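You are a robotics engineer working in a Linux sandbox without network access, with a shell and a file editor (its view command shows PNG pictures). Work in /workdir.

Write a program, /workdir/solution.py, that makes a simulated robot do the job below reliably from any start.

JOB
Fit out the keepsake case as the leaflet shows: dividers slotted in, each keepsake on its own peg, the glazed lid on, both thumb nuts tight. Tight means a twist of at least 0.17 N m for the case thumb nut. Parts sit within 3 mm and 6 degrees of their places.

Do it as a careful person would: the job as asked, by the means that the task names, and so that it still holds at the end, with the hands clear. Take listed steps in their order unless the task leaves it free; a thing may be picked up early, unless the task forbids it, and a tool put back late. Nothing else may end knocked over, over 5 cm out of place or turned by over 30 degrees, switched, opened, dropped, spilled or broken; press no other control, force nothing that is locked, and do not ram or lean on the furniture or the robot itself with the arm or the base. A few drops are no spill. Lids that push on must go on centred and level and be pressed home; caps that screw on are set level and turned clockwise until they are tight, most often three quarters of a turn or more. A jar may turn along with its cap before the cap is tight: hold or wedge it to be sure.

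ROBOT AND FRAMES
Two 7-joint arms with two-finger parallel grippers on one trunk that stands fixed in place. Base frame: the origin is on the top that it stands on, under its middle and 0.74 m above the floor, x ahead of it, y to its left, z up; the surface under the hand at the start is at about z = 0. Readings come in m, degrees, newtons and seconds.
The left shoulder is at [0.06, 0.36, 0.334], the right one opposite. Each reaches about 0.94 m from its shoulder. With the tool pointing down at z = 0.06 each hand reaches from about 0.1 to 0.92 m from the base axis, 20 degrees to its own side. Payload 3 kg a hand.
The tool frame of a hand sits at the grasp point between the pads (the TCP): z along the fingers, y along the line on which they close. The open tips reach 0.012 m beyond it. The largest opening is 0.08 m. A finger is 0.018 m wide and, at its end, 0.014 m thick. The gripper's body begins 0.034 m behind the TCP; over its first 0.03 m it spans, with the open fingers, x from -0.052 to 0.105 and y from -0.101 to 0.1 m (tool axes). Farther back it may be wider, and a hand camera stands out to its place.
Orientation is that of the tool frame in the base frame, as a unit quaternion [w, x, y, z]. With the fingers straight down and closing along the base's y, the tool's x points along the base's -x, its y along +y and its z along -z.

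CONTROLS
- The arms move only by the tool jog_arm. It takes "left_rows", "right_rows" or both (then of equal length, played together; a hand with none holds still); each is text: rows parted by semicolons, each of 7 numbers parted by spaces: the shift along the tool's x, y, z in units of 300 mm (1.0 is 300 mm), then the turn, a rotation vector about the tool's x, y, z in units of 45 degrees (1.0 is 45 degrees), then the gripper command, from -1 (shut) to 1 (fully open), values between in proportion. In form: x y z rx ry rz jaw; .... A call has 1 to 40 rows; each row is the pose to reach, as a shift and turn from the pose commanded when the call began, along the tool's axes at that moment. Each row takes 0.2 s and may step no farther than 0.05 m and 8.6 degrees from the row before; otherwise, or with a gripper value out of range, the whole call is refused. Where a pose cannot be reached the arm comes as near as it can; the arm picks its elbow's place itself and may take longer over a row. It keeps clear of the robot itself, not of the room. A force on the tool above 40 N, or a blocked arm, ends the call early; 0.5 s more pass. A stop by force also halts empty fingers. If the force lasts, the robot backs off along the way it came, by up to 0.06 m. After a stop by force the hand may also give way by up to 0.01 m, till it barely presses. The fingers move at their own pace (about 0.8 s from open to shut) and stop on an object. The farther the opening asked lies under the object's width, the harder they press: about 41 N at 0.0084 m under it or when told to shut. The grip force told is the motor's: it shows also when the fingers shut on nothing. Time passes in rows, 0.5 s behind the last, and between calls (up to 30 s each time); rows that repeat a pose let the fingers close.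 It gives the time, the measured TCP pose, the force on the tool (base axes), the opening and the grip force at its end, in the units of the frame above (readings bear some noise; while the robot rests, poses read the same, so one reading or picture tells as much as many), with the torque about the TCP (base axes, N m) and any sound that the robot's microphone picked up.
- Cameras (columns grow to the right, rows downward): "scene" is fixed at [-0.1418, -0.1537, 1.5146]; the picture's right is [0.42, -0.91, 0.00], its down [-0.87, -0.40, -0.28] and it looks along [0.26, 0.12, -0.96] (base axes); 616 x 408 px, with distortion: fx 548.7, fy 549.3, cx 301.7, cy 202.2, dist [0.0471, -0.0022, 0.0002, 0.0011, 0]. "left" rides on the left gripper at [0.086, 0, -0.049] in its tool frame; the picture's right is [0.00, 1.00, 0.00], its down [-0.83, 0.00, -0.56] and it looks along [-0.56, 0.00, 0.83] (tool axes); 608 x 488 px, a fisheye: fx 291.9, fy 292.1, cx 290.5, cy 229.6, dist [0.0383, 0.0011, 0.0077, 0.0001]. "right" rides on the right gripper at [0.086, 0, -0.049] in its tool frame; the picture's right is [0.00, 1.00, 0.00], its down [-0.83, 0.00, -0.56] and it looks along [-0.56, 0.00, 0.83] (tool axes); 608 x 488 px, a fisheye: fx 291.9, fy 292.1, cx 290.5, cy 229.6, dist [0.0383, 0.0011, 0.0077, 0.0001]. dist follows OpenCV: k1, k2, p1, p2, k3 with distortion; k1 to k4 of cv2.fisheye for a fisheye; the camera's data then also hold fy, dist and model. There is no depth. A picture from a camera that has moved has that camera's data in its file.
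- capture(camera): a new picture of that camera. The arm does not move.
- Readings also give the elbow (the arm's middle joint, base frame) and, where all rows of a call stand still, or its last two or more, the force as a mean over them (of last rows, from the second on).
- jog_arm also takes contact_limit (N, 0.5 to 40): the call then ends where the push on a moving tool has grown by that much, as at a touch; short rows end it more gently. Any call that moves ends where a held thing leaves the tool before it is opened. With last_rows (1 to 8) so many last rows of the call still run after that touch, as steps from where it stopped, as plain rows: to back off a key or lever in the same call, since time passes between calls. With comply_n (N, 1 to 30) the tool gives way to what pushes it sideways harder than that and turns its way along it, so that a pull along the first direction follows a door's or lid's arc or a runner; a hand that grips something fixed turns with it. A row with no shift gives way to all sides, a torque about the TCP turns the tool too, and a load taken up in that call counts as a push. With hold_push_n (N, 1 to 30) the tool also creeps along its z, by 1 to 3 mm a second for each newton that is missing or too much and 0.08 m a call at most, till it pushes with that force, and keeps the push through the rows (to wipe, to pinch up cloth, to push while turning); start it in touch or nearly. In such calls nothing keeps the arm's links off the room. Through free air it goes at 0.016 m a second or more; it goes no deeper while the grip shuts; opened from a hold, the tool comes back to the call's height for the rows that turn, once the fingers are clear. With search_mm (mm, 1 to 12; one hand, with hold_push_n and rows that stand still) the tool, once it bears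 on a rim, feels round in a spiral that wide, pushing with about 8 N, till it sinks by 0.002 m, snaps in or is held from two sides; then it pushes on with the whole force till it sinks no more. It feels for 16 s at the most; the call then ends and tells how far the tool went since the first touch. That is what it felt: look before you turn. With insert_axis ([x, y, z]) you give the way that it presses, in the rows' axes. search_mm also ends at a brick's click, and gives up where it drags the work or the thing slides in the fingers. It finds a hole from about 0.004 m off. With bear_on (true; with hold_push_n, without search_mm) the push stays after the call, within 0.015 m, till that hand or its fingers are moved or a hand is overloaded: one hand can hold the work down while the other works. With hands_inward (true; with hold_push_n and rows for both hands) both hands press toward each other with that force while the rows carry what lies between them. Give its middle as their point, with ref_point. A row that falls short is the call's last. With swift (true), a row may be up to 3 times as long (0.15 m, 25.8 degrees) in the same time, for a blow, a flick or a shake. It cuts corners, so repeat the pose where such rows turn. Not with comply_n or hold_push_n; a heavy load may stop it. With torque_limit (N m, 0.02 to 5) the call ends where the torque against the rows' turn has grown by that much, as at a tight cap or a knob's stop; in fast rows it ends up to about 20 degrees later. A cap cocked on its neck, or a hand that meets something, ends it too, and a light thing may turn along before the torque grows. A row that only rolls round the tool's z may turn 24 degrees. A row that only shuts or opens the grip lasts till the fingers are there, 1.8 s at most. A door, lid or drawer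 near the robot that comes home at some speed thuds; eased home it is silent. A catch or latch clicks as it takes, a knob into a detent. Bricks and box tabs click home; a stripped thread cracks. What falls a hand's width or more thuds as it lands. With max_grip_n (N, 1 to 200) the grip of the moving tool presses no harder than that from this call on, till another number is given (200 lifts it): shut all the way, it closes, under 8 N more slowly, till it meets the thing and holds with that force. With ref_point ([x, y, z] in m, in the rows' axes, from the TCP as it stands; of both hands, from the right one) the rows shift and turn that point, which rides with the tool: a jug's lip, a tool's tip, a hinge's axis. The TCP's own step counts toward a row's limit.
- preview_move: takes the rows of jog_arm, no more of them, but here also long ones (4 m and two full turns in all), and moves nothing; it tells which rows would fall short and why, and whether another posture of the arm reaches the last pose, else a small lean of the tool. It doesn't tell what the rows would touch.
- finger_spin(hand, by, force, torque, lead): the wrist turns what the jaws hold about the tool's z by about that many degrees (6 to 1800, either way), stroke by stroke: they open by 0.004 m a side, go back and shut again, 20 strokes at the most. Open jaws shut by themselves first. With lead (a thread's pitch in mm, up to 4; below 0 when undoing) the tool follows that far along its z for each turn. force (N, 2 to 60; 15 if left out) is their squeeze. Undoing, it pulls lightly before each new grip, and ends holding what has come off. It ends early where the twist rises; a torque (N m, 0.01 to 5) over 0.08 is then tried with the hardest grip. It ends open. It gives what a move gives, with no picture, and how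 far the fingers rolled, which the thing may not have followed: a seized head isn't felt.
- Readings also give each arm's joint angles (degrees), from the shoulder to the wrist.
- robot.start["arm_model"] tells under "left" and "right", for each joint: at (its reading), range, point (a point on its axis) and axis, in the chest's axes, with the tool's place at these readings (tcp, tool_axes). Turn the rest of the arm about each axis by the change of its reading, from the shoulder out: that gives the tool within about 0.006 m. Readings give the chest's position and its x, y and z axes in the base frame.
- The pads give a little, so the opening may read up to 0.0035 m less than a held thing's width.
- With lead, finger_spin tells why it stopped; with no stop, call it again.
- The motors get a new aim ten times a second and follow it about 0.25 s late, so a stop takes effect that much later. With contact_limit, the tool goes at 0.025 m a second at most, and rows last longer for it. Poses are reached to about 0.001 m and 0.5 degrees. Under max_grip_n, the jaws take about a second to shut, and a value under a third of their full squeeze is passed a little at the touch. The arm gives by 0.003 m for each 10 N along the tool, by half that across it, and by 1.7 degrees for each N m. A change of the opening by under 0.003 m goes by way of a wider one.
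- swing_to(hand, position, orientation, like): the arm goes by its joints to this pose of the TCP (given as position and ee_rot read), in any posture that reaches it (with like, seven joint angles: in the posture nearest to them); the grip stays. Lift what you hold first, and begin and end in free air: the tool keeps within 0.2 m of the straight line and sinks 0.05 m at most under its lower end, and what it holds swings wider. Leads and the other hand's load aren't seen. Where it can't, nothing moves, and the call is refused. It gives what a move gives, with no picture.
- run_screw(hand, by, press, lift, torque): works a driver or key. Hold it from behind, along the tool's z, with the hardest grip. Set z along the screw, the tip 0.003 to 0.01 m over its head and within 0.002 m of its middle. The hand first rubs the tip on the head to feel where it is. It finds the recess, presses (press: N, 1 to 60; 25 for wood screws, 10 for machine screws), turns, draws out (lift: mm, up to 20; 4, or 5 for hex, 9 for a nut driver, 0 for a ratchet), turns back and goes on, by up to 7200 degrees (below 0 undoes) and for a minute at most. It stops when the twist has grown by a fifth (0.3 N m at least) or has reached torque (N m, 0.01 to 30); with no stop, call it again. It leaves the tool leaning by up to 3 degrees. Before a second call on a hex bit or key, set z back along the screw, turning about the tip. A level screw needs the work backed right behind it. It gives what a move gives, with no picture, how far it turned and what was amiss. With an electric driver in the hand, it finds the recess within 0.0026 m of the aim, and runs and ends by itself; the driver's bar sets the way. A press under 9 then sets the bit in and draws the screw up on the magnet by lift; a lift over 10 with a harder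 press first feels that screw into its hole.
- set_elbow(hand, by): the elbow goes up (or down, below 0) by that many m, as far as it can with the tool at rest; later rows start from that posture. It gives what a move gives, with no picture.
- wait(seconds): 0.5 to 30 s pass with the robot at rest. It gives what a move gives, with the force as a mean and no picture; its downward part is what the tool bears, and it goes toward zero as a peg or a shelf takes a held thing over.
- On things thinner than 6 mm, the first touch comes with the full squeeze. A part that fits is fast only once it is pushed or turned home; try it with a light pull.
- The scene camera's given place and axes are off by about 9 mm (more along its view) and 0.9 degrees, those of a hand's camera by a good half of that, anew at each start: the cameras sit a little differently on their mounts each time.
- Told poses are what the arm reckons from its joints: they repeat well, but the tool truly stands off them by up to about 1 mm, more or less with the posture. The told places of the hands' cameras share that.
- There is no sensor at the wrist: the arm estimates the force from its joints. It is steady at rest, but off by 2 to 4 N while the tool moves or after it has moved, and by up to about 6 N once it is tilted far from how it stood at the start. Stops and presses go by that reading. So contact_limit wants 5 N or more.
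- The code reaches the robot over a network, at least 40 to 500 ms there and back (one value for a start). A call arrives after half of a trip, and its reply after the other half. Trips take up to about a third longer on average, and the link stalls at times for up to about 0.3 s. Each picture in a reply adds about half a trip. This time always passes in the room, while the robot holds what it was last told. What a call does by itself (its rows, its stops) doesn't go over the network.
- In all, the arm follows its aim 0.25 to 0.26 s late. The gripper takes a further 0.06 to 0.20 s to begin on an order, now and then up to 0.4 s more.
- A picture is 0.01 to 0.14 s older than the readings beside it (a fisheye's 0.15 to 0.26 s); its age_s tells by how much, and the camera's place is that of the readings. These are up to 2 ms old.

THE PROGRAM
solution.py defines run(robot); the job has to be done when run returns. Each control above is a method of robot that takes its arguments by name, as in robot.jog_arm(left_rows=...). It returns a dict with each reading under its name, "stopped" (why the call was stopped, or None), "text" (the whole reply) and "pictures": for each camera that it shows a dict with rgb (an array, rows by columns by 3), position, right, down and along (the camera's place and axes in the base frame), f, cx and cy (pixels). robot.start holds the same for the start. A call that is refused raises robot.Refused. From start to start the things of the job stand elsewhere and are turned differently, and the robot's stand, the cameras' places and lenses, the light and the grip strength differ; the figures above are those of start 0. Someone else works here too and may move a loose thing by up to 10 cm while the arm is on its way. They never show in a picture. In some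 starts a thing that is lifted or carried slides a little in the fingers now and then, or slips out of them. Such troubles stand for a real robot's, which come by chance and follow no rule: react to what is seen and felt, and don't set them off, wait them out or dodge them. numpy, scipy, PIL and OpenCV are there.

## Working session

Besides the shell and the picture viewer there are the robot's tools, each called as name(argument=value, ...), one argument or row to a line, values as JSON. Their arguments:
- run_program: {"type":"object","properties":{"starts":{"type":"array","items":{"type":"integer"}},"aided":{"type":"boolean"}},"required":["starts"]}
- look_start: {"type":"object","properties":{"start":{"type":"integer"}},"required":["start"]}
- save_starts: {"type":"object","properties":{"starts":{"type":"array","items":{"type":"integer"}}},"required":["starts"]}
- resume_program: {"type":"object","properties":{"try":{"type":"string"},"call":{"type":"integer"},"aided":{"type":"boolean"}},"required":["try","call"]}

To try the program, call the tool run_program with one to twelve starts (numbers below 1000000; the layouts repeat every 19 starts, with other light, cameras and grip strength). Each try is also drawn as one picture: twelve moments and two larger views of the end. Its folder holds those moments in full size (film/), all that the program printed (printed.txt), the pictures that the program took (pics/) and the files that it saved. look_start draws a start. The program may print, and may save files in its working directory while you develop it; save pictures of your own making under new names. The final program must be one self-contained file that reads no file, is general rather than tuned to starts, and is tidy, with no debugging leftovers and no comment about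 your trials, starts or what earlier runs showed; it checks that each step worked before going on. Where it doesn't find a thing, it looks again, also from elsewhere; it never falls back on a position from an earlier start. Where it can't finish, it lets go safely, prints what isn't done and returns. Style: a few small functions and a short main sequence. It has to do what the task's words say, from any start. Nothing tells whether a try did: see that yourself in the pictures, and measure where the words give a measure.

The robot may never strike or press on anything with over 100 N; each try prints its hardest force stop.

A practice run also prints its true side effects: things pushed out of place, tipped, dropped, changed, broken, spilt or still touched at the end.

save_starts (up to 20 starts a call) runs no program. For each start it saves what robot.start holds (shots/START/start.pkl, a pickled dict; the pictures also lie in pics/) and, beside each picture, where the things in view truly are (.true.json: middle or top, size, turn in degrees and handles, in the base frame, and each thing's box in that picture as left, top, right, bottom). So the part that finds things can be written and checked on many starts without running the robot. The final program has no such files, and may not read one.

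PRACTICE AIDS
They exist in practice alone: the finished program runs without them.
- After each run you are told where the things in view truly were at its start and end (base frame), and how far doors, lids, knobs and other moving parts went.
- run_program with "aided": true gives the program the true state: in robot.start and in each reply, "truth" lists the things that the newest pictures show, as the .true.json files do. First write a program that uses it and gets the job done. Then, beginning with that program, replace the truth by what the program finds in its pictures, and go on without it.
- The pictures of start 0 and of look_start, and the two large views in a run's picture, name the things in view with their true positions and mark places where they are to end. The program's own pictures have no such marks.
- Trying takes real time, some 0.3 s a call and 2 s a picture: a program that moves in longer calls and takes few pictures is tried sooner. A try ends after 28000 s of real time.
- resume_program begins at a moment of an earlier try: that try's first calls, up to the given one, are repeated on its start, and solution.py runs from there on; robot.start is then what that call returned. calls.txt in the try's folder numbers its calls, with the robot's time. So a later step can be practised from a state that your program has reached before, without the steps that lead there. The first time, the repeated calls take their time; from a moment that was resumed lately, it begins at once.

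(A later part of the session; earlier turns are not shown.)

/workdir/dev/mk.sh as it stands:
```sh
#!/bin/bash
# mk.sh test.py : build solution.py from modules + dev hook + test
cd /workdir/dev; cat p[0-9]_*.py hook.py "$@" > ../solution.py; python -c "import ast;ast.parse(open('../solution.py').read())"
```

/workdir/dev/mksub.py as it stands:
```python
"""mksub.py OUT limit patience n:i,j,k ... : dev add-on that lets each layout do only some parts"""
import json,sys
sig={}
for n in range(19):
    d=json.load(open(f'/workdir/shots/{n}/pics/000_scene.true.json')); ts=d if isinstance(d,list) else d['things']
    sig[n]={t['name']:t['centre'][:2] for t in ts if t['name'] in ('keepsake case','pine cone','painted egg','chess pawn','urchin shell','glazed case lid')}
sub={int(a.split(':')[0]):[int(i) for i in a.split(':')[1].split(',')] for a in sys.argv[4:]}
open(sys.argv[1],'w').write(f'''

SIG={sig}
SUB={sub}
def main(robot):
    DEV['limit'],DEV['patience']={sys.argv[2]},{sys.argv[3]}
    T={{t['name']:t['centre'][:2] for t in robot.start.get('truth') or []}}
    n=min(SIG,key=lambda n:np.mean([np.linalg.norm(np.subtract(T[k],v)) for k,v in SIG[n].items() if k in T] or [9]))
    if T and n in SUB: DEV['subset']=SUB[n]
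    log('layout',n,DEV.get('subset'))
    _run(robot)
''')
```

```bash
cd /workdir/dev; cat p7_steps.py
```

```text
# ---------------------------------------------------------------- taking a part

APPROACH = 0.11
PITCHES = np.arange(-48, 64, 3)
PITCHED = np.array([tool_frame([0, 0, 0, 0, pitch]) for pitch in PITCHES])
HAND_DEPTHS = np.min(PITCHED[:, 2, :3] @ hand_points(OPEN).T, axis=1)
PAD_SPOTS = np.array([(0, 3), (3, 5), (4, 8), (2, 9.5)]) * MM


def set_down_pose(kind, in_hand):
    """The cost and the tool frame for setting a held thing down at the origin: standing if can be, else lying."""
    poses = PITCHED @ in_hand
    tilts = np.degrees(np.arccos(np.clip(poses[:, 2, 2], -1, 1)))
    depths = np.min(poses[:, 2, :3] @ kind.skin.T, axis=1) + poses[:, 2, 3]
    drops = np.maximum(0, depths - HAND_DEPTHS + 1.5 * MM)
    costs = np.where(tilts < kind.steady, 4 * tilts / kind.steady, 10 + abs(tilts - 90) / 10) + abs(PITCHES) / 50 + (drops / MM) ** 2 / 2
    best = np.argmin(costs)
    return costs[best], frame(*-(poses[best] @ kind.middle)[:2, 3], drops[best] - depths[best]) @ PITCHED[best]


def upright_grips(kind):
    """Costs and tool frames, in the part's frame, from which it can go straight into the case."""
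    return [(rank * (kind.role == "divider"), frame(yaw=turn) @ frame(x, y, kind.hold, *angles) @ FINGERS_DOWN)
            for turn in kind.turns for rank, (x, y, *angles) in enumerate(kind.handles)]


def slanted_grips(part):
    """The same for a keepsake or nut that lies on its side or stands in a tight place, and has to be set down first."""
    waist, into_part = apply(part.pose, part.kind.waist * UP), inverse(part.pose)
    ways = [(0, yaw, 0) for yaw in range(0, 360, 15)]
    if 45 < lean(part.pose) < 135:
        ways = [((askew / 15) ** 2, heading(part.pose, 2) + end + askew, roll)
                for end in (0, 180) for askew in range(-40, 41, 10) for roll in (0, -10, 10)]
    for (cost, yaw, roll), pitch, (low, ahead) in itertools.product(ways, range(-39, 60, 3), PAD_SPOTS):
        grip = into_part @ tool_frame([*waist, yaw, pitch, roll]) @ frame(np.sign(pitch) * low, 0, -ahead)
        yield cost + set_down_pose(part.kind, inverse(grip))[0] + (ahead / (8 * MM)) ** 4, grip


def grip_options(bench, part, grips, gap):
    """Those of the grips that leave the hand room, the easiest first."""
    ranked = []
    for cost, grip in grips:
        stances = [arm.stance(part.pose @ grip) for arm in bench.arms]
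        pitch, roll = stances[0][4:]
        cost += abs(pitch) / 50 + abs(roll) / 6
        if -40 < pitch < 60 and abs(roll) < 16:
            ranked.append((cost + min(map(Arm.strain, bench.arms, stances)), cost, grip))
    for _, cost, grip in sorted((each for each in ranked if each[0] < 40), key=lambda each: each[0]):
        tools = [part.pose @ grip @ frame(z=-back) for back in (APPROACH, 0.06, 0.04, 0.02, 0)]
        if bench.cramp(tools[-1:], gap, part) < np.inf:
            yield cost + bench.cramp(tools, gap, part) + 2 * bench.hidden(part, tools[-1]), tools[::4], grip


def approach(bench, part):
    """Bring a hand to a short way from the part. Returns its grip, and whether that lets it put the part in."""
    seat, gap = bench.case.pose @ part.seat, part.kind.gap
    far = {arm: min(8, arm.strain(np.r_[seat[:3, 3], arm.easy_yaw(seat[:3, 3]), 0, 0])) for arm in bench.arms}
    try:
        move = bench.choose(grip_options(bench, part, upright_grips(part.kind), gap), far, gap)
        return move.plan, far[move.arm] < 8
    except Trouble:
        if not part.kind.round:
            raise
    options = itertools.islice(grip_options(bench, part, slanted_grips(part), gap + 0.006), 250)
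    return bench.choose(options, dict.fromkeys(bench.arms, 0), gap + 0.006).plan, False


def close_in(bench, part, grip):
    """Bring the fingers round the part in steps, keeping it in sight."""
    arm, before, views = bench.arm, part.pose, []
    for back, options in ((0.04, {}), (0, {"contact_limit": 10}), (0, {"contact_limit": 10})):
        views.append(arm.look())
        pose = sharpen(part.kind, before, views, bench.in_front(part)).pose
        edges = fit(part.shape, pose, views[-1:], 0.5, 0.2, (1,), bench.in_front(part))
        paint = likeness(part.kind, pose[None], [Sight(views[-1], bench.obstacles(part), bench.mat)])[1]
        if edges.support < 0.3 or paint < -0.45:
            raise Trouble("it is not where it was")
        part.pose = pose
        arm.move(arm.stance(pose @ grip @ frame(z=-back)), step=0.02, **options)


def draw_aside(bench):
    """Slide the load to where it can rise freely: an arm's base bulges out over what lies at its foot."""
    arm = bench.arm
    points = apply(arm.tool @ bench.in_hand, bench.load.kind.skin[::3]) + 4 * MM * UP
    shifts = np.vstack([length * SPOKES[::3] for length in np.arange(0, 0.075, 0.01)])
    shift = max(shifts, key=lambda shift: min(bench.room(points + shift), 0.02) - 0.1 * np.linalg.norm(shift))
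    bench.taken_at = frame(*shift) @ arm.tool
    arm.move(arm.aim + [*shift[:2], 4 * MM, 0, 0, 0], step=0.005)


def take(bench, part):
    """Grip and lift a part. Tells whether it can go into the case in this grip."""
    grip, direct = approach(bench, part)
    arm, way_in = bench.arm, bench.arm.aim
    close_in(bench, part, grip)
    in_hand = inverse(arm.tool) @ part.pose
    arm.grip(0, part.kind.force)
    arm.grip(0, part.kind.force)
    if arm.opening < 1.5 * MM:
        arm.grip(part.kind.gap)
        raise Trouble("the fingers shut on nothing")
    bench.load, bench.width = part, arm.opening
    bench.in_hand = frame(y=-(in_hand @ grip)[1, 3]) @ in_hand
    part.pose = None
    if part.kind.role == "lid":
        draw_aside(bench)
    arm.move(raised(arm.aim, 0.02), step=0.005)
    if part.kind.round:
        arm.move(way_in)
    return direct


# ---------------------------------------------------------------- putting it down or in

PLAY = {"divider": ((1, 0.4, 0.2), (0.2, 0.1, 0.4)), "lid": ((1.5, 0.7, 1.5), (3, 2, 0.7))}
NUDGES = np.array([(0, 0), (0, 0), (1, 0), (-1, 0), (0, 1), (0, -1)]) * 1.7 * MM


def look_at_load(bench):
    """Find how the load sits in the fingers now."""
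    view, kind = bench.arm.look(), bench.load.kind
    play = PLAY.get(kind.role, ((2, 0.5, 3), (0.3, 0.3, 0.01)))
    found = fit(Assembly((kind.shape, bench.in_hand)), view.tool, [view], *play, (16, 6, 2, 1))
    if found.support < 0.45:
        raise Trouble("it does not show in the fingers as it should")
    change = inverse(view.tool) @ found.pose
    if kind.round:
        # One picture tells little along the line of sight, so only a clear slide counts.
        sight = (bench.in_hand @ kind.middle - CAMERA_MOUNT)[:3, 3]
        slide = change[2, 3] - change[0, 3] * sight[2] / sight[0]
        change = frame(z=slide * (abs(slide) > 2 * MM))
    bench.in_hand = change @ bench.in_hand
    return view


def let_go(bench, kind):
    """Open the fingers a little and draw them back."""
    arm = bench.arm
    arm.grip(arm.opening + (0.012 if kind.role == "lid" else 3.5 * MM))
    bench.load = None
    for back, step in ((0.02, 0.005), (0.045, 0.02)):
        arm.move(arm.stance(tool_frame(arm.aim) @ frame(z=-back)), step=step)


def free_spots(bench, count=16):
    """Places with the most room about them, on the mat if can be."""
    spots = np.array([(x, y, 0.02) for x in np.arange(0.18, 0.52, 0.02) for y in np.arange(-0.3, 0.56, 0.02)])
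    spots = spots[np.ptp(bench.ground(spots[:, None] + 0.035 * SPOKES), axis=1) == 0]
    merit = np.minimum(bench.clearance(spots), 0.09) - 0.1 * np.abs(spots[:, 1]) + 2 * bench.ground(spots)
    return [frame(x, y, bench.ground(np.array([x, y, 0]))) for x, y, _ in spots[np.argsort(-merit)[:count * 4:4]]]


def rest_options(bench, kind):
    """Ways to set the load down where it can be seen and taken again; the lid goes back where it was."""
    if kind.role == "lid":
        yield 0, [frame(z=0.04) @ bench.taken_at, bench.taken_at], None
        return
    tool = set_down_pose(kind, bench.in_hand)[1]
    for spot, yaw in itertools.product(free_spots(bench), range(0, 360, 30)):
        down = spot @ frame(yaw=yaw) @ tool
        tools, rest = [frame(z=0.04) @ down, down, down @ frame(z=-0.065)], down @ bench.in_hand
        skin = apply(rest, kind.skin)
        if bench.clearance(skin).min() > 0.01 and (kind.round or np.all(bench.ground(skin))):
            cost = bench.cramp(tools, kind.gap) + 10 * abs(spot[1, 3])
            if lean(rest) > 45:
                next_tool = tool_frame([*(rest @ kind.middle)[:2, 3], spot[2, 3] + 0.02, heading(rest, 2) + 180, -30, 0])
                cost += min(20, bench.cramp([next_tool], kind.gap) + min(arm.strain(arm.stance(next_tool)) for arm in bench.arms))
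            yield cost, tools, None


def set_down(bench):
    """Put the load on a free spot, upright if the grip allows, to take it anew."""
    part, arm = bench.load, bench.arm
    stance = bench.choose(rest_options(bench, part.kind)).stances[1]
    arm.lower(raised(stance, -2 * MM), 1.2 * MM, 6 if part.kind.round else 15)
    pose, part.doubtful = tool_frame(stance) @ bench.in_hand, part.kind.round
    part.pose = pose if part.kind.round else level(pose, MAT_Z)
    let_go(bench, part.kind)


def seat_options(bench, part):
    """Ways to hold the part in its seat, by the room that they leave for the hand; a low keepsake may lean a little."""
    kind, hand = part.kind, hand_points(bench.arm.opening + MM)
    unturned = frame(yaw=heading(FINGERS_DOWN @ bench.in_hand)) if kind.round else np.eye(4)
    leans = (0, -3.5, 3.5, -7, 7) if kind.role == "keepsake" and kind.hold < 0.028 else (0,)
    for yaw, roll in itertools.product(kind.turns, leans):
        seat = part.seat @ frame(yaw=yaw) @ frame(z=0.006, roll=roll) @ frame(z=-0.006) @ unturned
        tool = bench.case.pose @ seat @ inverse(bench.in_hand)
        room = bench.room(np.vstack([apply(frame(z=over) @ tool, hand) for over in (1.5 * MM, 0.012)]))
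        if room > -1.5 * MM:
            yield 2.5 * max(0, 3 - room / MM) + abs(roll) / 10, [frame(z=kind.hover) @ tool, tool], seat


def follow_case(bench, views, hiding=()):
    """Find the case again, for it slides at a light push; tells whether it is about where it was."""
    hiding = [*hiding, *((part.shape, part.pose) for part in bench.parts if part.seated and part.kind.round)]
    case = fit(bench.outfit(), bench.case.pose, views, (3, 3, 0.3), (0.07, 0.07, 0.8), (14, 4, 1), hiding)
    if case.support > 0.5:
        bench.place_case(case.pose)
    return case.support > 0.5


def take_aim(bench, part):
    """Hover over the seat and look at both the part and the case; returns the stance that seats it."""
    arm = bench.arm
    seat = bench.choose(seat_options(bench, part)).plan
    view = look_at_load(bench)
    if not follow_case(bench, [view], [(part.shape, view.tool @ bench.in_hand)]):
        bench.unsure = True
        raise Trouble("the case is not where it was")
    nudge = NUDGES[part.misses % len(NUDGES)]
    return arm.stance(bench.case.pose @ seat @ inverse(bench.in_hand) @ frame(*nudge) @ inverse(view.tool) @ arm.tool)


def wiggle(entry):
    """Rows that circle outward and inward again while they sink a little way past entry."""
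    share = np.linspace(0, 1, 40)
    radius, angle = 3 * MM * (1 - np.abs(2 * share - 1)), 10 * np.pi * share
    return entry + np.c_[radius * np.cos(angle), radius * np.sin(angle), -(1.5 + 4.5 * share) * MM, np.zeros((40, 3))]


def goes_in(arm, kind, goal):
    """Lower the load from just over its seat, and tell whether it got there."""
    near = arm.jog(rows_between([arm.aim, raised(goal, kind.entry + 4 * MM)], 0.01, 8), contact_limit=10)
    if kind.round:
        return near and arm.lower(goal, MM, 7) < kind.home
    return near and arm.jog(wiggle(raised(goal, kind.entry)), contact_limit=25) and arm.lower(goal, 1.4 * MM, 15) < kind.home


def insert(bench, part):
    """Lower the part into its seat; where it catches, lift it and take aim again."""
    # A long part that has caught is turned in the fingers, and soon has to be set straight.
    for _ in range({"divider": 1, "lid": 2}.get(part.kind.role, 4)):
        goal = take_aim(bench, part)
        if goes_in(bench.arm, part.kind, goal):
            return
        part.misses += 1
        bench.arm.move(raised(goal, part.kind.hover), step=0.005)
    bench.unsure = part.misses % 4 == 0
    raise Trouble("it does not go in")


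def check_seat(bench, part):
    """Look whether the part sits in its seat; in doubt, look from other sides too."""
    bench.arm.grip(0.05)
    views = [bench.arm.look()]
    part.seated, part.pose = True, bench.case.pose @ part.seat
    for _ in range(3):
        follow_case(bench, views)
        found = fit(part.shape, part.pose, views, 1, (1.5, 1.5, 0.01) if part.kind.round else 0.3, (4, 1), bench.obstacles(part))
        if found.support > 0.4 and np.all(apart(part.pose, found.pose) < (3 * MM, 6)):
            return
        views += look_from(bench, viewpoints(bench, part, views))
    part.seated, part.pose = False, None
    raise Trouble("it does not sit in its place")


# ---------------------------------------------------------------- the thumb nuts

TIGHT = 0.19


def wring(arm):
    """Turn the nut on with a hard grip, until the fingers slip on it if it is down; returns the twist felt."""
    gap, felt = arm.gap, []
    arm.move(np.r_[arm.aim[:3], arm.easy_yaw(arm.aim) + 25, 0, 0])
    idle = arm.twist
    arm.grip(0, 42)
    arm.grip(0, 42)
    for _ in range(11):
        arm.jog([arm.aim - [0, 0, 0, 5, 0, 0]] * 3)
        felt.append(arm.twist)
    arm.grip(gap)
    return np.percentile(felt, 75) - (idle + arm.twist) / 2


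def tighten(bench, part):
    """Spin the nut down its stud, and wring it until the twist is reached."""
    arm, seat = bench.arm, bench.case.pose @ part.seat
    nut, bench.load = arm.tool @ bench.in_hand, None
    for by in (360, 1080, 1080, 240, 240, 480, 720, 720):
        reply = arm.read(bench.robot.finger_spin(hand=arm.side, by=by, force=20, torque=TIGHT, lead=1.0))
        arm.aim, arm.gap = arm.at, arm.opening
        guess = frame(*arm.at[:2], max(seat[2, 3], nut[2, 3] - reply["fingers rolled"] / 360 * MM))
        found = fit(part.shape, guess, [arm.look()], (1.5, 1.5, 1), (0.1, 0.1, 0.01))
        if found.support < 0.5:
            raise Trouble("it did not take the thread")
        nut, part.seated = found.pose, True
        bench.place_case(frame(*(nut - bench.case.pose @ part.seat)[:2, 3]) @ bench.case.pose)
        arm.move(np.r_[nut[:2, 3], nut[2, 3] + part.kind.hold, arm.aim[3], 0, 0])
        if nut[2, 3] < seat[2, 3] + 1.5 * MM and wring(arm) > TIGHT:
            return
    raise Trouble("it does not come tight")


# ---------------------------------------------------------------- the job

def leaflet_parts():
    """The parts in the leaflet's order, with their seats; the case's x runs to the right, its y to the back."""
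    keepsakes = ["urchin shell", "pine cone", "thread reel", "table bell",
                 "bottle cork", "chess pawn", "toy lighthouse", "painted egg"]
    return [Thing("long divider", frame(z=FLOOR)),
            *[Thing("short divider", frame(x, 0, FLOOR, 90)) for x in (-CELL, CELL, 0)],
            *[Thing(name, frame((n % 4 - 1.5) * CELL, (0.5 - n // 4) * CELL, FLOOR)) for n, name in enumerate(keepsakes)],
            Thing("lid", frame(z=RIM)),
            *[Thing("thumb nut", frame(x, 0, RIM + LID_HEIGHT)) for x in (STUD_X, -STUD_X)]]


def free_hand(bench):
    """After trouble: set down what the hand still holds, and back away."""
    arm = bench.arm
    arm.read(bench.robot.wait(seconds=0.5))
    try:
        if bench.load and arm.opening > max(0.6 * bench.width, 0.8 * MM):
            arm.jog(rows_between([arm.aim, raised(arm.aim, 0.05)], 0.01, 8))
            return set_down(bench)
        bench.load = None
        arm.move(arm.stance(tool_frame(arm.aim) @ frame(z=-0.04)), step=0.01)
    except (Trouble, bench.robot.Refused) as trouble:
        print("The hand does not come free:", trouble)
        bench.failed += bench.chosen
        bench.unsure = True


def install(bench, part):
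    """Get one part into its place, looking for it again and trying anew after any trouble."""
    for attempt in range(12):
        try:
            if bench.load:
                set_down(bench)
            if attempt in (5, 9):
                forget(bench)
            if part.seated or not locate(bench, part):
                break
            if not take(bench, part):
                continue
            insert(bench, part)
            if part.kind.role == "nut":
                tighten(bench, part)
            let_go(bench, part.kind)
            return check_seat(bench, part)
        except (Trouble, bench.robot.Refused) as trouble:
            print(f"{part.name}: {trouble}")
            part.doubtful = True
            bench.failed += bench.chosen
            free_hand(bench)
    raise Trouble(f"the {part.name} could not be put in its place")


def retire(bench):
    """Put down what the hand may still hold, and take it out of the way."""
    if bench.load:
        free_hand(bench)
    try:
        bench.park()
    except (Trouble, bench.robot.Refused) as trouble:
        print("The hand is not parked:", trouble)


def run(robot):
    bench = Bench(robot, leaflet_parts())
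    to_do = list(bench.parts)
    try:
        for bench.arm in bench.arms:
            bench.arm.move(raised(bench.arm.aim, max(0, 0.37 - bench.arm.aim[2])))
            bench.park()
        survey(bench)
        note_holders(bench)
        while to_do:
            install(bench, to_do[0])
            del to_do[0]
        print("The case is fitted out.")
    except (Trouble, robot.Refused) as trouble:
        print(f"Stopped: {trouble}. Not done:", ", ".join(part.name for part in to_do))
    retire(bench)
```

```bash
cd /workdir/dev; python mksub.py s1.py 2400 5 && ./mk.sh s1.py && tail -8 ../solution.py
```

```text
SUB={}
def main(robot):
    DEV['limit'],DEV['patience']=2400,5
    T={t['name']:t['centre'][:2] for t in robot.start.get('truth') or []}
    n=min(SIG,key=lambda n:np.mean([np.linalg.norm(np.subtract(T[k],v)) for k,v in SIG[n].items() if k in T] or [9]))
    if T and n in SUB: DEV['subset']=SUB[n]
    log('layout',n,DEV.get('subset'))
    _run(robot)
```

```bash
cd /workdir/dev; cat p4_arm.py p5_bench.py
```

```text
# ---------------------------------------------------------------- arms

OPEN = 0.08
SLACK = np.array([0.5 * MM] * 3 + [0.3] * 3)
TUCKED = [55, -10, -85, 125, 0, 60, -30]


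def rows_between(stances, step, turn):
    """Stances along straight lines through the given ones, no farther apart than step and turn."""
    rows = []
    for start, end in itertools.pairwise(np.array(stances, float)):
        count = np.ceil(max(np.linalg.norm((end - start)[:3]) / step, np.abs(end - start)[3:].sum() / turn) - 1e-6)
        rows.extend(np.linspace(start, end, int(count) + 1)[1:])
    return rows or [stances[-1]]


def raised(stance, by):
    return stance + [0, 0, by, 0, 0, 0]


class Arm:
    """One arm. Its measured stance (at) stays within SLACK of the one last asked for (aim)."""

    def __init__(self, robot, side):
        self.robot, self.side = robot, side
        self.sign = 1 if side == "left" else -1
        self.shoulder = np.array(robot.start["arm_model"][side]["point"][0][:2])
        self.rest = np.array([0.45, 0.62 * self.sign, 0.38, 0, 0, 0])
        self.gap, self.mount = OPEN, None
        self.read(robot.start)
        self.aim = self.at

    def read(self, reply):
        w, *xyz = reply[self.side + "_ee_rot"]
        self.tool = frame(*reply[self.side + "_position"])
        self.tool[:3, :3] = Rotation.from_quat([*xyz, w]).as_matrix()
        joints = reply[self.side + "_joint angles"]
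        self.at = stance_of(self.tool, self.easy_yaw(self.tool[:3, 3]) + self.sign * (joints[6] + 45) / 2)
        self.opening, self.twist = reply[self.side + "_opening"], reply[self.side + "_wrist_torque"][2]
        self.contorted = abs(joints[2]) > 80
        return reply

    def polar(self, point):
        x, y = point[:2] - self.shoulder
        return np.array([np.hypot(x, y), np.degrees(np.arctan2(y, x))])

    def easy_yaw(self, point):
        """The yaw at which the wrist is in the middle of its range."""
        return self.polar(point)[1] - 45 * self.sign

    def stance(self, tool):
        return stance_of(tool, self.easy_yaw(tool[:3, 3]))

    def strain(self, stance):
        """A cost for how near a stance is to the limits of reach and of the wrist, and the wrist to the mast."""
        wrist = apply(tool_frame(stance), [0, 0, -0.21])
        radius, turn = self.polar(wrist)[0], abs(stance[3] - self.easy_yaw(stance))
        if turn > 152 or not 0.24 < radius < 0.82:
            return np.inf
        return (turn / 110) ** 4 + max(0, 50 * (0.335 - radius), 30 * (radius - 0.7), 40 * (0.15 - np.hypot(*wrist[:2])))

    def text(self, rows):
        moves = [inverse(tool_frame(self.aim)) @ tool_frame(row) for row in rows]
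        numbers = [(*move[:3, 3] / 0.3, *Rotation.from_matrix(move[:3, :3]).as_rotvec(degrees=True) / 45,
                    2 * self.gap / OPEN - 1) for move in moves]
        return {self.side + "_rows": "; ".join(" ".join(f"{value:.6f}" for value in row) for row in numbers)}

    def jog(self, rows, **options):
        """Play rows; tells whether they all ran."""
        for first in range(0, len(rows), 40):
            chunk = rows[first:first + 40]
            stopped = self.read(self.robot.jog_arm(**self.text(chunk), **options))["stopped"]
            astray = np.any(np.abs(self.at - chunk[-1]) > 16 * SLACK)
            self.aim = self.at if stopped or astray else chunk[-1]
            if "left the tool" in str(stopped):
                raise Trouble("it slipped out of the fingers")
            if stopped or astray:
                return False
        return True

    def move(self, *stances, step=0.04, turn=8.0, **options):
        """Go in straight lines through free air."""
        through = self.jog(rows_between([self.aim, *stances], step, turn), **options)
        if not through and np.any(np.abs(self.at - stances[-1]) > 6 * SLACK):
            raise Trouble(f"the {self.side} hand did not get through")
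        self.aim = self.at + np.clip(self.aim - self.at, -SLACK, SLACK)

    def tuck(self):
        """Swing to the resting place, if can be in a posture that turns the shoulder out of the other hand's way."""
        with suppress(self.robot.Refused):
            self.read(self.robot.swing_to(hand=self.side, position=self.rest[:3].tolist(), orientation=[0, 0, 1, 0], like=TUCKED))
        self.aim = self.at

    def arc(self, start, end):
        """Stances from start to end that swing round the shoulder."""
        ends = [np.r_[self.polar(stance), stance[2:]] for stance in (start, end)]
        count = int(np.linalg.norm((end - start)[:3]) / 0.038) + 2
        return [np.r_[self.shoulder + apply(frame(yaw=azimuth), [radius, 0, 0])[:2], rest]
                for radius, azimuth, *rest in np.linspace(*ends, count)]

    def reaches(self, stances):
        rows = rows_between([self.aim, *stances], 0.04, 12)
        rows = [rows[index] for index in np.unique(np.linspace(0, len(rows) - 1, 40).round().astype(int))]
        return "every row is in reach" in self.robot.preview_move(**self.text(rows))

    def grip(self, gap, force=200):
        self.gap = float(np.clip(gap, 0, OPEN))
        self.jog([self.aim] * 3, max_grip_n=force)

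    def lower(self, stance, step, limit):
        """Feel down to stance; tells how much higher the hand stays."""
        self.jog(rows_between([self.aim, raised(stance, -2 * MM)], step, 8), contact_limit=limit)
        return self.at[2] - stance[2]

    def look(self):
        self.read(self.robot.wait(seconds=0.5))
        picture = self.robot.capture(camera=self.side)["pictures"][self.side]
        return View(picture, self.opening, np.eye(4) if self.mount is None else self.mount)


# ---------------------------------------------------------------- the bench and the room on it

HAND_BODY = np.vstack([Block(box).skin(spacing * MM) for *box, spacing in [
    (0, 0, 30, 202, -36, -34, 5), (0, 0, 44, 202, -105, -44, 10), (-38, 0, 28, 32, -46, -45, 5),
    (84, 0, 22, 26, -51, -50, 5), (26.5, 0, 157, 30, -100, -64, 12)]] + [Turned(*[(50, z) for z in range(-300, -100, 24)]).skin()])
# The arms keep the hands out of these zones round their bases and round the mast.
BASE_ZONE, MAST_ZONE = Turned((104, 0), (104, 900)), Turned((66, 0), (66, 35), (53, 36), (53, 900))
Move = namedtuple("Move", "cost arm stances plan")


def hand_points(gap):
    fingers = [(x, side * (gap / 2 + out * finger_thickness(z)), z) for z in np.linspace(-0.033, 0.012, 16)
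               for x in (-0.009, 0, 0.009) for side in (-1, 1) for out in (0, 0.5, 1)]
    return np.vstack([fingers, HAND_BODY])


def alike(stance, other):
    """1 for equal stances, falling toward 0 as they differ."""
    return np.exp(-np.sum(((stance - other) / [0.03, 0.03, 0.03, 30, 15, 15]) ** 2))


def distinct(moves):
    """The moves, without those that end much like an earlier one."""
    while moves:
        best = moves[0]
        yield best
        moves = [move for move in moves if move.arm is not best.arm or alike(move.stances[-1], best.stances[-1]) < 0.82]


class Thing:
    """A loose thing with its seat in the case; its pose is None while nobody knows where it is."""

    def __init__(self, name, seat=None):
        self.name, self.kind, self.shape, self.seat = name, KINDS[name], KINDS[name].shape, seat
        self.pose, self.seated, self.doubtful, self.misses = None, False, False, 0


class Bench:
    """Both arms and all that stands on the table. One arm works at a time; the other is parked."""

    def __init__(self, robot, parts):
        self.robot, self.parts = robot, parts
        self.arms = [Arm(robot, "left"), Arm(robot, "right")]
        self.case, self.mat, self.walls = Thing("case"), None, []
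        self.fixtures = [(MAST, frame()), *[(ARM_BASE, frame(*arm.shoulder)) for arm in self.arms]]
        self.zones = [(MAST_ZONE, [-0.02, 0, 0]), *[(BASE_ZONE, [*arm.shoulder, 0]) for arm in self.arms]]
        self.load, self.in_hand, self.width, self.taken_at = None, None, 0.0, None
        self.unsure, self.surveys = False, 0
        self.chosen, self.failed = [], []

    def place_case(self, pose):
        self.case.pose = level(pose, MAT_Z)
        for part in self.parts:
            if part.seated:
                part.pose = self.case.pose @ part.seat

    def outfit(self):
        """The case with the dividers and the lid that it has so far."""
        return Assembly((CASE, frame()), *[(part.shape, part.seat) for part in self.parts if part.seated and not part.kind.round])

    def obstacles(self, without=None):
        things = [thing for thing in (self.case, *self.parts) if thing.pose is not None]
        studs = [] if self.case.pose is None else [(STUDS, self.case.pose)]
        return self.fixtures + studs + [(thing.shape, thing.pose) for thing in things if thing not in (without, self.load)]

    def in_front(self, of):
        """What may hide a part of a thing."""
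        return self.obstacles(of) + [(MAT, self.mat @ frame(z=-MM))]

    def ground(self, points):
        """The height of the mat or the table under points."""
        if self.mat is None:
            return MAT_Z
        return MAT_Z * np.all(np.abs(apply(inverse(self.mat), points)[..., :2]) < MAT.halves[0, :2], axis=-1)

    def clearance(self, points, without=None):
        return np.min([shape.distance(apply(inverse(pose), points)) for shape, pose in self.obstacles(without) + self.walls], axis=0)

    def room(self, points, without=None):
        """How far points stay from all that stands about; below zero if they touch it or the ground."""
        if np.any(points[:, 2] < self.ground(points) + 0.4 * MM):
            return -1.0
        outside = min(zone.distance(points - middle).min() for zone, middle in self.zones)
        return outside if outside < 0 else min(4 * outside, self.clearance(points, without).min())

    def cramp(self, tools, gap, without=None):
        """A cost for how tight it gets for the hand at these tool frames."""
        points = hand_points(gap)
        room = self.room(np.vstack([apply(tool, points) for tool in tools]), without)
        return 4 * np.exp(-room / 0.006) if room > MM else np.inf

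    def hidden(self, part, tool):
        """Whether something stands between the camera and the part's foot."""
        return self.room(np.linspace((part.pose @ part.kind.middle)[:3, 3], (tool @ CAMERA_MOUNT)[:3, 3], 30), part) < 0.012

    def route(self, arm, stance):
        """The lowest roomy way for the hand and its load to go up, over, and down to stance."""
        points = hand_points(arm.gap)[::2]
        if self.load:
            points = np.vstack([points, apply(self.in_hand, self.load.kind.skin[::3])])
        ways = []
        for height, turn_first in itertools.product((0.12, 0.16, 0.22, 0.29, 0.36), (None, True, False)):
            start, end = (raised(at, max(0, height - at[2])) for at in (arm.aim, stance))
            bend = start if turn_first is None else np.r_[start[:3], end[3:]] if turn_first else np.r_[end[:3], start[3:]]
            way = arm.arc(start, bend) + arm.arc(bend, end)
            lack = sum(max(0, 0.012 - self.room(apply(tool_frame(row), points))) for row in rows_between(way, 0.05, 15))
            ways.append((lack, way + [stance]))
            if not lack:
                break
        return min(ways, key=lambda way: way[0])[1]

    def park(self):
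        """Take the working arm out of the way, which also untwists it."""
        arm = self.arm
        if np.allclose(arm.at[:3], arm.rest[:3], atol=0.005):
            return
        for _ in range(4):
            if arm.jog(rows_between([arm.aim, *self.route(arm, arm.rest)], 0.04, 8)) or arm.at[2] > 0.25:
                return arm.tuck()
            into_the_open = 0.06 * unit(np.array([0.35 - arm.aim[0], 0, 0.33 - arm.aim[2], 0, 0, 0]))
            arm.jog(rows_between([arm.aim, arm.aim + into_the_open], 0.02, 8), contact_limit=10)
        raise Trouble(f"the {arm.side} hand is stuck")

    def use(self, arm):
        if arm is not self.arm:
            self.park()
            self.arm = arm

    def choose(self, options, arms=None, gap=None):
        """Of options (cost, tool frames to pass, plan), go to the start of the best one that an arm can do.

        arms gives each arm that may be used a cost; without it, the working arm goes on.
        Moves that are like one which has failed come later.
        """
        moves = []
        for (cost, tools, plan), (arm, extra) in itertools.product(options, (arms or {self.arm: 0}).items()):
            stances = [arm.stance(tool) for tool in tools]
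            strain = max(arm.strain(stance) for stance in stances)
            extra += sum(5 * alike(stances[-1], move.stances[-1]) for move in self.failed if move.arm is arm)
            moves.append(Move(cost + extra + strain + 0.7 * (arm is not self.arm), arm, stances, plan))
        moves = sorted((move for move in moves if move.cost < 50), key=lambda move: move.cost)
        for afresh in (self.arm.contorted and not self.load, True) if moves else ():
            if afresh:
                self.park()
            for move in itertools.islice(distinct(moves), 15):
                self.use(move.arm)
                move.arm.gap = gap or move.arm.gap
                route = self.route(move.arm, move.stances[0])
                if move.arm.reaches(route + move.stances):
                    self.chosen = [move]
                    move.arm.move(*route)
                    if len(move.stances) == 1 or move.arm.reaches(move.stances):
                        return move
        raise Trouble("no hand finds room to get there")
```

```bash
cd /workdir/dev; cat p3_find.py p6_survey.py
```

```text
# ---------------------------------------------------------------- finding things by their paint

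PAINTS = {
    "mat": [(105, 116, 119)],
    "pale wood": [(180, 157, 125), (128, 113, 92)],
    "cork": [(170, 134, 91), (115, 85, 52)],
    "brass": [(140, 112, 48), (190, 187, 125)],
    "brown": [(66, 48, 37)],
    "black": [(36, 37, 39), (70, 73, 80)],
    "white": [(172, 171, 167)],
    "red": [(130, 43, 42), (168, 100, 96), (172, 140, 135)],
    "blue": [(80, 123, 163)],
    "violet": [(139, 112, 158)],
}
LOOKALIKES = {"cork": "pale wood", "black": "brown"}
BARE = len(PAINTS)
GRID = 0.004
TABLE = np.stack(np.meshgrid(np.arange(-0.04, 0.76, GRID), np.arange(-0.5, 0.74, GRID), indexing="ij"), axis=-1)
Find = namedtuple("Find", "gain share pose")


def tone(rgb):
    """Brightness, redness and blueness, in units of how much they vary on one paint."""
    return np.log(np.float32(rgb) + 10) @ np.float32([[1.1, 20, 0], [1.1, -20, -20], [1.1, 0, 20]])


def balanced(image):
    """The picture's tones, freed of the light and colour cast that show on the mat and the table."""
    tones = tone(cv2.GaussianBlur(image, (0, 0), 0.8))
    off = tones[::8, ::8, None] - tone([PAINTS["mat"][0], PAINTS["pale wood"][0]])
    cast = 0 * off[:, :, 0]
    for leeway in (2.0, 1.3, 1.0):
        weights = np.exp(-0.6 * np.sum(((off - cast[:, :, None]) / [leeway, 1, 1]) ** 2, axis=-1, keepdims=True))
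        sums = [gaussian_filter(each.sum(2), (5, 5, 0)) + 0.2 * each.mean((0, 1, 2)) for each in (weights * off, weights)]
        cast = sums[0] / (sums[1] + 1e-9)
    return tones - cv2.resize(np.float32(cast), tones.shape[1::-1])


class Sight:
    """How much each pixel of a view speaks for each paint rather than for bare ground (-1 to 1), and for BARE ground."""

    def __init__(self, view, known, mat=None):
        self.view, tones = view, balanced(view.image)
        odds = np.stack([sum((1 + np.sum((tones - shade) ** 2, axis=-1) / 8) ** -6 for shade in tone(shades))
                         for shades in PAINTS.values()], axis=-1)
        odds /= odds.sum(-1, keepdims=True)
        bare = odds[..., :2].sum(-1, keepdims=True)
        self.votes = np.float16(np.dstack([odds - bare, bare]))
        self.votes[..., :2] += odds[..., :2]
        for paint, passes_for in LOOKALIKES.items():
            self.votes[..., list(PAINTS).index(paint)] += 0.7 * odds[..., list(PAINTS).index(passes_for)]
        self.open = np.ones(tones.shape[:2], np.uint8)
        if mat is not None:
            outline = apply(mat, SPOKES / np.abs(SPOKES).max(1, keepdims=True) * (MAT.halves[0] - 5 * MM) + MAT_Z * UP)
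            on_mat = cv2.fillPoly(0 * self.open, [np.int32(view.project(outline))], 1)
            self.votes[..., 1] *= on_mat
        for shape, pose in known:
            self.cover(shape, pose)

    def cover(self, shape, pose):
        """Silence the pixels that a known thing takes up."""
        pixels = self.view.project(apply(pose, shape.skin()))
        pixels = pixels[np.linalg.norm(pixels - self.view.centre, axis=1) < 1.4 * self.view.focal[0]]
        if len(pixels):
            cv2.fillConvexPoly(self.open, cv2.convexHull(np.int32(pixels.round())), 0)

    def vote(self, points, paints):
        """The votes for paints at points, and whether there are any."""
        pixels = np.int32(self.view.project(points) + 0.5)
        index = np.ravel_multi_index((pixels[..., 1], pixels[..., 0]), self.open.shape, mode="clip")
        counted = self.open.take(index)
        return np.float32(self.votes.take(index * (BARE + 1) + paints)) * counted, counted


class Kind:
    """A shape with its telling coats, each (paint, from and to which height in mm), and the way to handle it."""

    def __init__(self, name, shape, *coats, role="keepsake", hold=0, waist=0, handles=((0, 0, 0, 0),), gap=None, force=20, entry=7.5, home=4.5):
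        self.name, self.shape, self.coats, self.role, self.force = name, shape, coats, role, force
        self.round = isinstance(shape, Turned)
        self.turns = range(0, 360, 15 if self.round else 180)
        self.middle, self.skin = frame(z=shape.height / 2), shape.skin()
        self.hold, self.waist, self.entry, self.home = hold * MM, waist * MM, entry * MM, home * MM
        self.hover = self.entry + (0.042 if role == "keepsake" else 0.009)
        self.handles = np.array(handles) * [MM, MM, 1, 1]
        self.gap = gap * MM if gap else 2 * shape.radius + 0.01
        self.steady = min(25, 0.6 * np.degrees(np.arctan2(shape.radii[0], 0.43 * shape.height))) if self.round else 16

    @cached_property
    def surface(self):
        """Points spread evenly over the surface, their normals and their paints."""
        step = MM if self.round else 2 * MM
        axes = [np.arange(low - 1.7 * step, high + 2 * step, step) for low, high in zip(self.skin.min(0), self.skin.max(0))]
        points = np.stack(np.meshgrid(*axes, indexing="ij"), axis=-1)
        distance = self.shape.distance(points)
        slope = np.stack(np.gradient(distance, step), axis=-1)
        depth = distance / (np.linalg.norm(slope, axis=-1) + 1e-9)
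        near = np.abs(depth) < step / 2
        normals = unit(slope[near])
        points, paints = points[near] - depth[near][:, None] * normals, np.full(len(normals), -1)
        for paint, *span in self.coats:
            low, high = span or (-np.inf, np.inf)
            paints[(low < points[:, 2] / MM) & (points[:, 2] / MM < high)] = list(PAINTS).index(paint)
        picked = np.random.default_rng(0).permutation(np.flatnonzero(paints >= 0))[:300]
        return points[picked], normals[picked], paints[picked]


def likeness(kind, poses, sights):
    """For poses near each other: the net share of a thing's surface that shows its paint, and its share of what is seen."""
    points, normals, paints = kind.surface
    turns = poses[:, :3, :3].transpose(0, 2, 1)
    points, normals = points @ turns + poses[:, None, :3, 3], normals @ turns
    gain, area, looks = np.zeros(len(poses)), 0, 1
    for sight in sights:
        seen = sight.view.sees(points[0])
        if seen.any():
            facing = np.maximum(0, normals[:, seen] @ unit(sight.view.camera[:3, 3] - poses[:, :3, 3])[..., None])[..., 0]
            votes, counted = sight.vote(points[:, seen], paints[seen])
            gain += np.sum(facing * votes, axis=1)
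            area += np.sum(facing * counted, axis=1)
            looks += counted[0].sum() / len(seen)
    return gain / (looks * len(paints)), gain / (area + 0.03 * len(paints))


def settled(kind, poses, ground):
    """Poses let down until they touch the ground."""
    skin = kind.skin if kind.round else kind.surface[0]
    points = skin @ poses[:, :3, :3].transpose(0, 2, 1) + poses[:, None, :3, 3]
    poses[:, 2, 3] -= np.min(points[..., 2] - ground(points), axis=1)
    return poses


def climb(kind, seeds, sights, ground, turns):
    """The best pose near the seeds, by keeping the best of ever smaller random changes."""
    chance, poses = np.random.default_rng(0), np.array(seeds)
    for spread in np.geomspace(1, 0.15, 8):
        tries = poses[chance.integers(len(poses), size=100)] @ kind.middle
        change = Rotation.from_rotvec(chance.normal(size=(100, 3)) * turns * spread, degrees=True)
        tries[:, :3, :3] = change.as_matrix() @ tries[:, :3, :3]
        tries[:, :2, 3] += chance.normal(size=(100, 2)) * 5 * MM * spread
        poses = settled(kind, np.concatenate([poses, tries @ inverse(kind.middle)]), ground)
        gain, share = likeness(kind, poses, sights)
        best = np.argsort(-gain)[:6]
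        found, poses = Find(gain[best[0]], share[best[0]], poses[best[0]]), poses[best]
    return found


def on_edge(spot, ground):
    """Whether a small thing at spot may lean on the mat's edge."""
    return np.ptp(ground(spot[:3, 3] + 0.02 * SPOKES)) > 0


def rough_poses(kind, spot, sights, ground):
    """The ways in which a thing may rest with its middle at about spot; the first is upright."""
    def tipped(yaws, pitch):
        return [frame(*spot[:3, 3], yaw, pitch) @ inverse(kind.middle) for yaw in yaws]

    if not kind.round:
        uneven = np.ptp(ground(apply(spot, kind.skin))) > 0
        return [climb(kind, [spot @ inverse(kind.middle)], sights, ground, (0.5 * uneven, 0.5 * uneven, 3))]
    found = [climb(kind, tipped([0], 0), sights, ground, 0)]
    if found[0].share > -0.55:
        spot = found[0].pose @ kind.middle
        found.append(climb(kind, tipped(range(0, 360, 20), 92), sights, ground, (3, 3, 12)))
        found.append(climb(kind, tipped([heading(found[1].pose, 2) + 180], 92), sights, ground, (3, 3, 8)))
        if kind.role == "keepsake":
            found.append(climb(kind, tipped([0], 180), sights, ground, 0))
        if on_edge(spot, ground):
            found.append(climb(kind, tipped(range(0, 360, 20), 25), sights, ground, (6, 6, 12)))
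    return found


def likely_spots(kind, sights):
    """Frames for a thing's middle where the table, seen from above, shows its paints in its outline; best first."""
    height = kind.shape.height / 2 if kind.round else kind.shape.height - 3 * MM
    points = np.dstack([TABLE, np.full(TABLE.shape[:2], MAT_Z + height)])
    total, looks = 0, 1
    for sight in sights:
        seen = sight.view.sees(points)
        votes, counted = zip(*(sight.vote(points, paint) for paint in set(kind.surface[2])))
        total, looks = total + seen * np.max(votes, axis=0), looks + seen * counted[0]
    half = int(np.linalg.norm(kind.skin, axis=1).max() / GRID) + 6
    patch = np.dstack([*np.mgrid[-half:half + 1, -half:half + 1] * GRID, np.full((2 * half + 1,) * 2, height)])
    yaws, fits = [0] if kind.round else range(-180, 0, 3), []
    for yaw in yaws:
        distance = kind.shape.distance(apply(frame(yaw=-yaw), patch))
        inside, around = distance < 3 * MM, (distance > 0.012) & (distance < 0.022)
        fits.append(cv2.filter2D(np.float32(total / looks), -1, inside / inside.sum() - around / around.sum()))
    best = np.max(fits, axis=0)
    for peak in sorted(zip(*np.nonzero(best == cv2.dilate(best, np.ones((9, 9))))), key=lambda peak: -best[peak]):
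        yield frame(*TABLE[peak], MAT_Z + kind.shape.height / 2, yaws[np.argmax([each[peak] for each in fits])])


def on_table(spot, sights):
    """Whether it is mostly bare table or mat that shows round a spot."""
    ring = np.r_[spot[:2, 3], MAT_Z] + 0.035 * SPOKES
    votes, counted = np.hstack([sight.vote(ring[sight.view.sees(ring)], BARE) for sight in sights]).sum(1)
    return votes > 0.5 * counted


def sharpen(kind, pose, views, in_front):
    """A resting thing's pose, fitted to its edges."""
    if kind.round:
        shift, turn = ((2.5, 2.5, 0.4), (0.05, 0.05, 0.01)) if lean(pose) < 1 else (1.5, (3, 3, 0.01))
    else:
        shift, turn = (3, 3, 0.4), (0.05, 0.05, 1.5) if lean(pose) < 0.5 else (1, 1, 1.5)
    return fit(kind.shape, pose, views, shift, turn, in_front=in_front, about=kind.shape.height / 2)


def overhang(kind, pose, sights):
    """How far a divider's wood seems to go on beyond its ends, from -1 to 1."""
    beyond = kind.shape.halves[0, 0] + 0.012
    return max(likeness(STUB, (pose @ frame(side * beyond))[None], sights)[1][0] for side in (-1, 1))


def examine(kind, spot, sights, ground, in_front):
    """The pose near spot that paint and edges bear out best, with its merit; no pose if there is none."""
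    rough, found = rough_poses(kind, spot, sights, ground), [(0, None)]
    for each in rough:
        if each.share > 0.15 and each.gain > 0.6 * max(other.gain for other in rough):
            sharp = sharpen(kind, each.pose, [sight.view for sight in sights], in_front)
            merit = each.gain * each.share * sharp.support ** 4 * (1.6 if each is rough[0] else 1)
            if kind.role == "divider":
                merit *= 1 - overhang(kind, sharp.pose, sights)
            found.append((merit * (sharp.support > 0.45), sharp.pose))
    return max(found, key=lambda each: each[0])


STUB = Kind("stub", Block((0, 0, 14, 4, 8, 26)), ("pale wood",), gap=24)
KINDS = {kind.name: kind for kind in [
    Kind("case", CASE, ("black",), ("white", 7.5, 8.5), role="ground", gap=80),
    Kind("mat", MAT, ("mat",), role="ground", gap=80),
    Kind("long divider", LONG_DIVIDER, ("pale wood",), role="divider", hold=26, handles=[(17, 0, 0, 0), (-17, 0, 0, 0)], gap=24, force=200, entry=41, home=9),
    Kind("short divider", SHORT_DIVIDER, ("pale wood",), role="divider", hold=26, handles=[(22, 0, 0, 0), (-22, 0, 0, 0), (-34, 0, 0, 0), (-30, 0, 0, -15)], gap=24, force=200, entry=41, home=9),
    Kind("lid", LID, ("cork",), role="lid", hold=17.5, handles=[(0, 66, 0, 0), (0, 66, 180, 0)], gap=36, force=200, entry=24),
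    Kind("urchin shell", SHAPES["urchin shell"], ("violet",), hold=22, waist=10),
    Kind("pine cone", SHAPES["pine cone"], ("brown",), hold=25, waist=19),
    Kind("thread reel", SHAPES["thread reel"], ("red", 3.4, 28.6), ("red", 31.8, 33), hold=33, waist=25),
    Kind("table bell", SHAPES["table bell"], ("brass",), hold=33, waist=15),
    Kind("bottle cork", SHAPES["bottle cork"], ("cork",), hold=33, waist=25),
    Kind("chess pawn", SHAPES["chess pawn"], ("black",), hold=32, waist=30.5),
    Kind("toy lighthouse", SHAPES["toy lighthouse"], ("red", 8, 13), ("red", 31.5, 39), hold=31, waist=26),
    Kind("painted egg", SHAPES["painted egg"], ("blue",), hold=26, waist=17),
    Kind("thumb nut", SHAPES["thumb nut"], ("brass",), role="nut", hold=15.5, waist=7.5, force=40, entry=8, home=10),
]}


# ---------------------------------------------------------------- looking round

LOOKOUTS = [
    {"left": [(0.44, 0.45, 0.30, 0, 25), (0.42, 0.15, 0.30, 0, 25), (0.30, 0.0, 0.30, -10, 35)],
     "right": [(0.49, -0.17, 0.30, 0, 25), (0.30, -0.08, 0.30, 10, 35), (0.30, 0.12, 0.30, 10, 35)]},
    {"left": [(0.36, 0.55, 0.24, 30, 25), (0.52, 0.48, 0.24, 0, 0), (0.42, 0.22, 0.22, -30, 25), (0.20, 0.08, 0.22, -80, 15)],
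     "right": [(0.54, -0.28, 0.22, 45, 0), (0.40, -0.30, 0.22, 0, 25), (0.42, 0.0, 0.22, 30, 25), (0.20, -0.08, 0.22, 80, 15)]},
]


def look_from(bench, options, arms=None):
    """A list with the view from the best of the options, or an empty one."""
    try:
        bench.choose(options, arms, OPEN)
        return [bench.arm.look()]
    except Trouble as trouble:
        print("No look from there:", trouble)
        return []


def tour(bench, stances):
    return [view for tool in map(tool_frame, stances) for view in look_from(bench, [(bench.cramp([tool], OPEN), [tool], None)])]


def search(bench, thing, sights, *hints):
    """Look for a thing at the hints and all over the table; its pose becomes None if it is not to be seen."""
    kind, thing.pose = thing.kind, None
    free = (spot for spot in likely_spots(kind, sights)
            if not kind.round or bench.room(spot[None, :3, 3]) > 4 * MM and on_table(spot, sights))
    found = [examine(kind, spot, sights, bench.ground, bench.obstacles()) for spot in (*hints, *itertools.islice(free, 4))]
    thing.pose = max(found, key=lambda each: each[0])[1]
    thing.doubtful = thing.pose is not None and kind.round and (lean(thing.pose) > 1 or on_edge(thing.pose, bench.ground))


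def calibrate(bench, views):
    """Learn how the working arm's camera sits on its mount, from pictures of the case."""
    arm, kind, case = bench.arm, bench.case.kind, bench.case.pose
    if case is None:
        sights = [Sight(view, bench.fixtures) for view in views]
        rough = [rough_poses(kind, spot, sights, bench.ground)[0] for spot in itertools.islice(likely_spots(kind, sights), 3)]
        case = level(max(rough, key=lambda each: each.gain).pose, MAT_Z)
    (x, y), side = case[:2, 3], -arm.sign
    stances = [(x + 0.04, y, 0.2, 0, 15), (x + 0.01, y, 0.11, 0, 10), (x, y + side * 0.045, 0.12, side * 90),
               (x - 0.02, y, 0.11, side * 180)]
    arm.mount, case = fit_mount(views + tour(bench, stances), case)
    bench.place_case(case @ frame(yaw=180 * (np.sin(np.radians(heading(case))) > 0)))
    for view in views:
        view.camera = view.told @ arm.mount


def find_mat(bench, views):
    """Find the mat, and with it the leaflet and the wall behind it."""
    kind, sights = KINDS["mat"], [Sight(view, bench.obstacles()) for view in views]
    rough, = rough_poses(kind, next(likely_spots(kind, sights)), sights, lambda points: 0)
    bench.mat = fit(MAT, level(rough.pose, 0), views, (8, 8, 0.1), (0.01, 0.01, 2), (12, 4, 1), bench.obstacles()).pose
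    behind = frame(*bench.mat[:2, 3], 0, wrap(heading(bench.mat), 180)) @ frame(0.1855)
    bench.fixtures.append((LEAFLET, behind @ frame(z=0.005, pitch=30)))
    bench.walls.append((WALL, behind))


def make_out(bench, views):
    """Find the case, and all loose parts that do not show where they were."""
    if bench.mat is None:
        find_mat(bench, views)
    sights = [Sight(view, bench.fixtures, bench.mat) for view in views]
    before = bench.case.pose
    search(bench, bench.case, sights)
    cases = [fit(bench.outfit(), level(pose, MAT_Z), views, (3, 3, 0.5), (0.1, 0.1, 1)) for pose in (before, bench.case.pose) if pose is not None]
    bench.place_case(max(cases, key=lambda case: case.support).pose)
    for part in bench.parts:
        if part.pose is not None and not part.seated and likeness(part.kind, part.pose[None], sights)[1] < 0.3:
            part.pose = None
    for sight, (shape, pose) in itertools.product(sights, bench.obstacles()[len(bench.fixtures):]):
        sight.cover(shape, pose)
    for part in sorted((part for part in bench.parts if part.pose is None), key=lambda part: -len(part.kind.skin) * (not part.kind.round)):
        search(bench, part, sights)
        for sight in sights if part.pose is not None else ():
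            sight.cover(part.shape, part.pose)


def forget(bench):
    for part in bench.parts:
        part.pose = part.pose if part.seated else None


def survey(bench):
    """Look over the table with both hands; if something is missing, look from elsewhere and begin afresh."""
    views, bench.unsure = [], False
    for _ in LOOKOUTS:
        lookouts = LOOKOUTS[bench.surveys % len(LOOKOUTS)]
        bench.surveys += 1
        if views:
            forget(bench)
        for arm in sorted(bench.arms, key=lambda arm: arm is not bench.arm):
            bench.use(arm)
            seen = tour(bench, lookouts[arm.side])
            if arm.mount is None:
                calibrate(bench, seen)
            views += seen
        make_out(bench, views)
        if all(part.pose is not None for part in bench.parts):
            return


def note_holders(bench):
    """The dividers stand in little blocks that stay behind."""
    for part in bench.parts:
        if "divider" in part.name and part.pose is not None:
            bench.fixtures += [(HOLDER, part.pose @ frame(side * 0.72 * part.shape.halves[0, 0])) for side in (-1, 1)]


def viewpoints(bench, part, views):
    """Places from which to look at a part, the cheaper the more they differ from those of the views so far."""
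    for yaw, (pitch, back) in itertools.product(range(0, 360, 30), ((0, 0.07), (-15, 0.07), (20, 0.07), (-32, 0.1), (-20, 0.16))):
        tool = tool_frame([*(part.pose @ part.kind.middle)[:3, 3], yaw, pitch]) @ frame(z=-back)
        seen = sum(max(0, 1 - apart(tool @ CAMERA_MOUNT, view.told)[0] / 0.16) for view in views)
        yield bench.cramp([tool], OPEN) + 4 * bench.hidden(part, tool) + 6 * seen + abs(pitch) / 60 + 20 * back, [tool], None


def look_closer(bench, part):
    """Look from three sides at where a small part was, and find anew where and how it rests."""
    views, before = [], part.pose @ part.kind.middle
    for arms in (dict.fromkeys(bench.arms, 0), None, None):
        views += look_from(bench, viewpoints(bench, part, views), arms)
    if views:
        search(bench, part, [Sight(view, bench.obstacles(part), bench.mat) for view in views], before)
    part.doubtful = part.doubtful and apart(before, part.pose @ part.kind.middle)[0] > 0.03


def locate(bench, part):
    """Make sure where and how a part rests; tells whether it was found."""
    if part.doubtful and not part.kind.round:
        part.pose = None
    for _ in range(4):
        if part.pose is None or bench.unsure:
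            survey(bench)
        if part.pose is not None and part.doubtful:
            look_closer(bench, part)
        if part.pose is not None and not part.doubtful:
            return True
    return False
```

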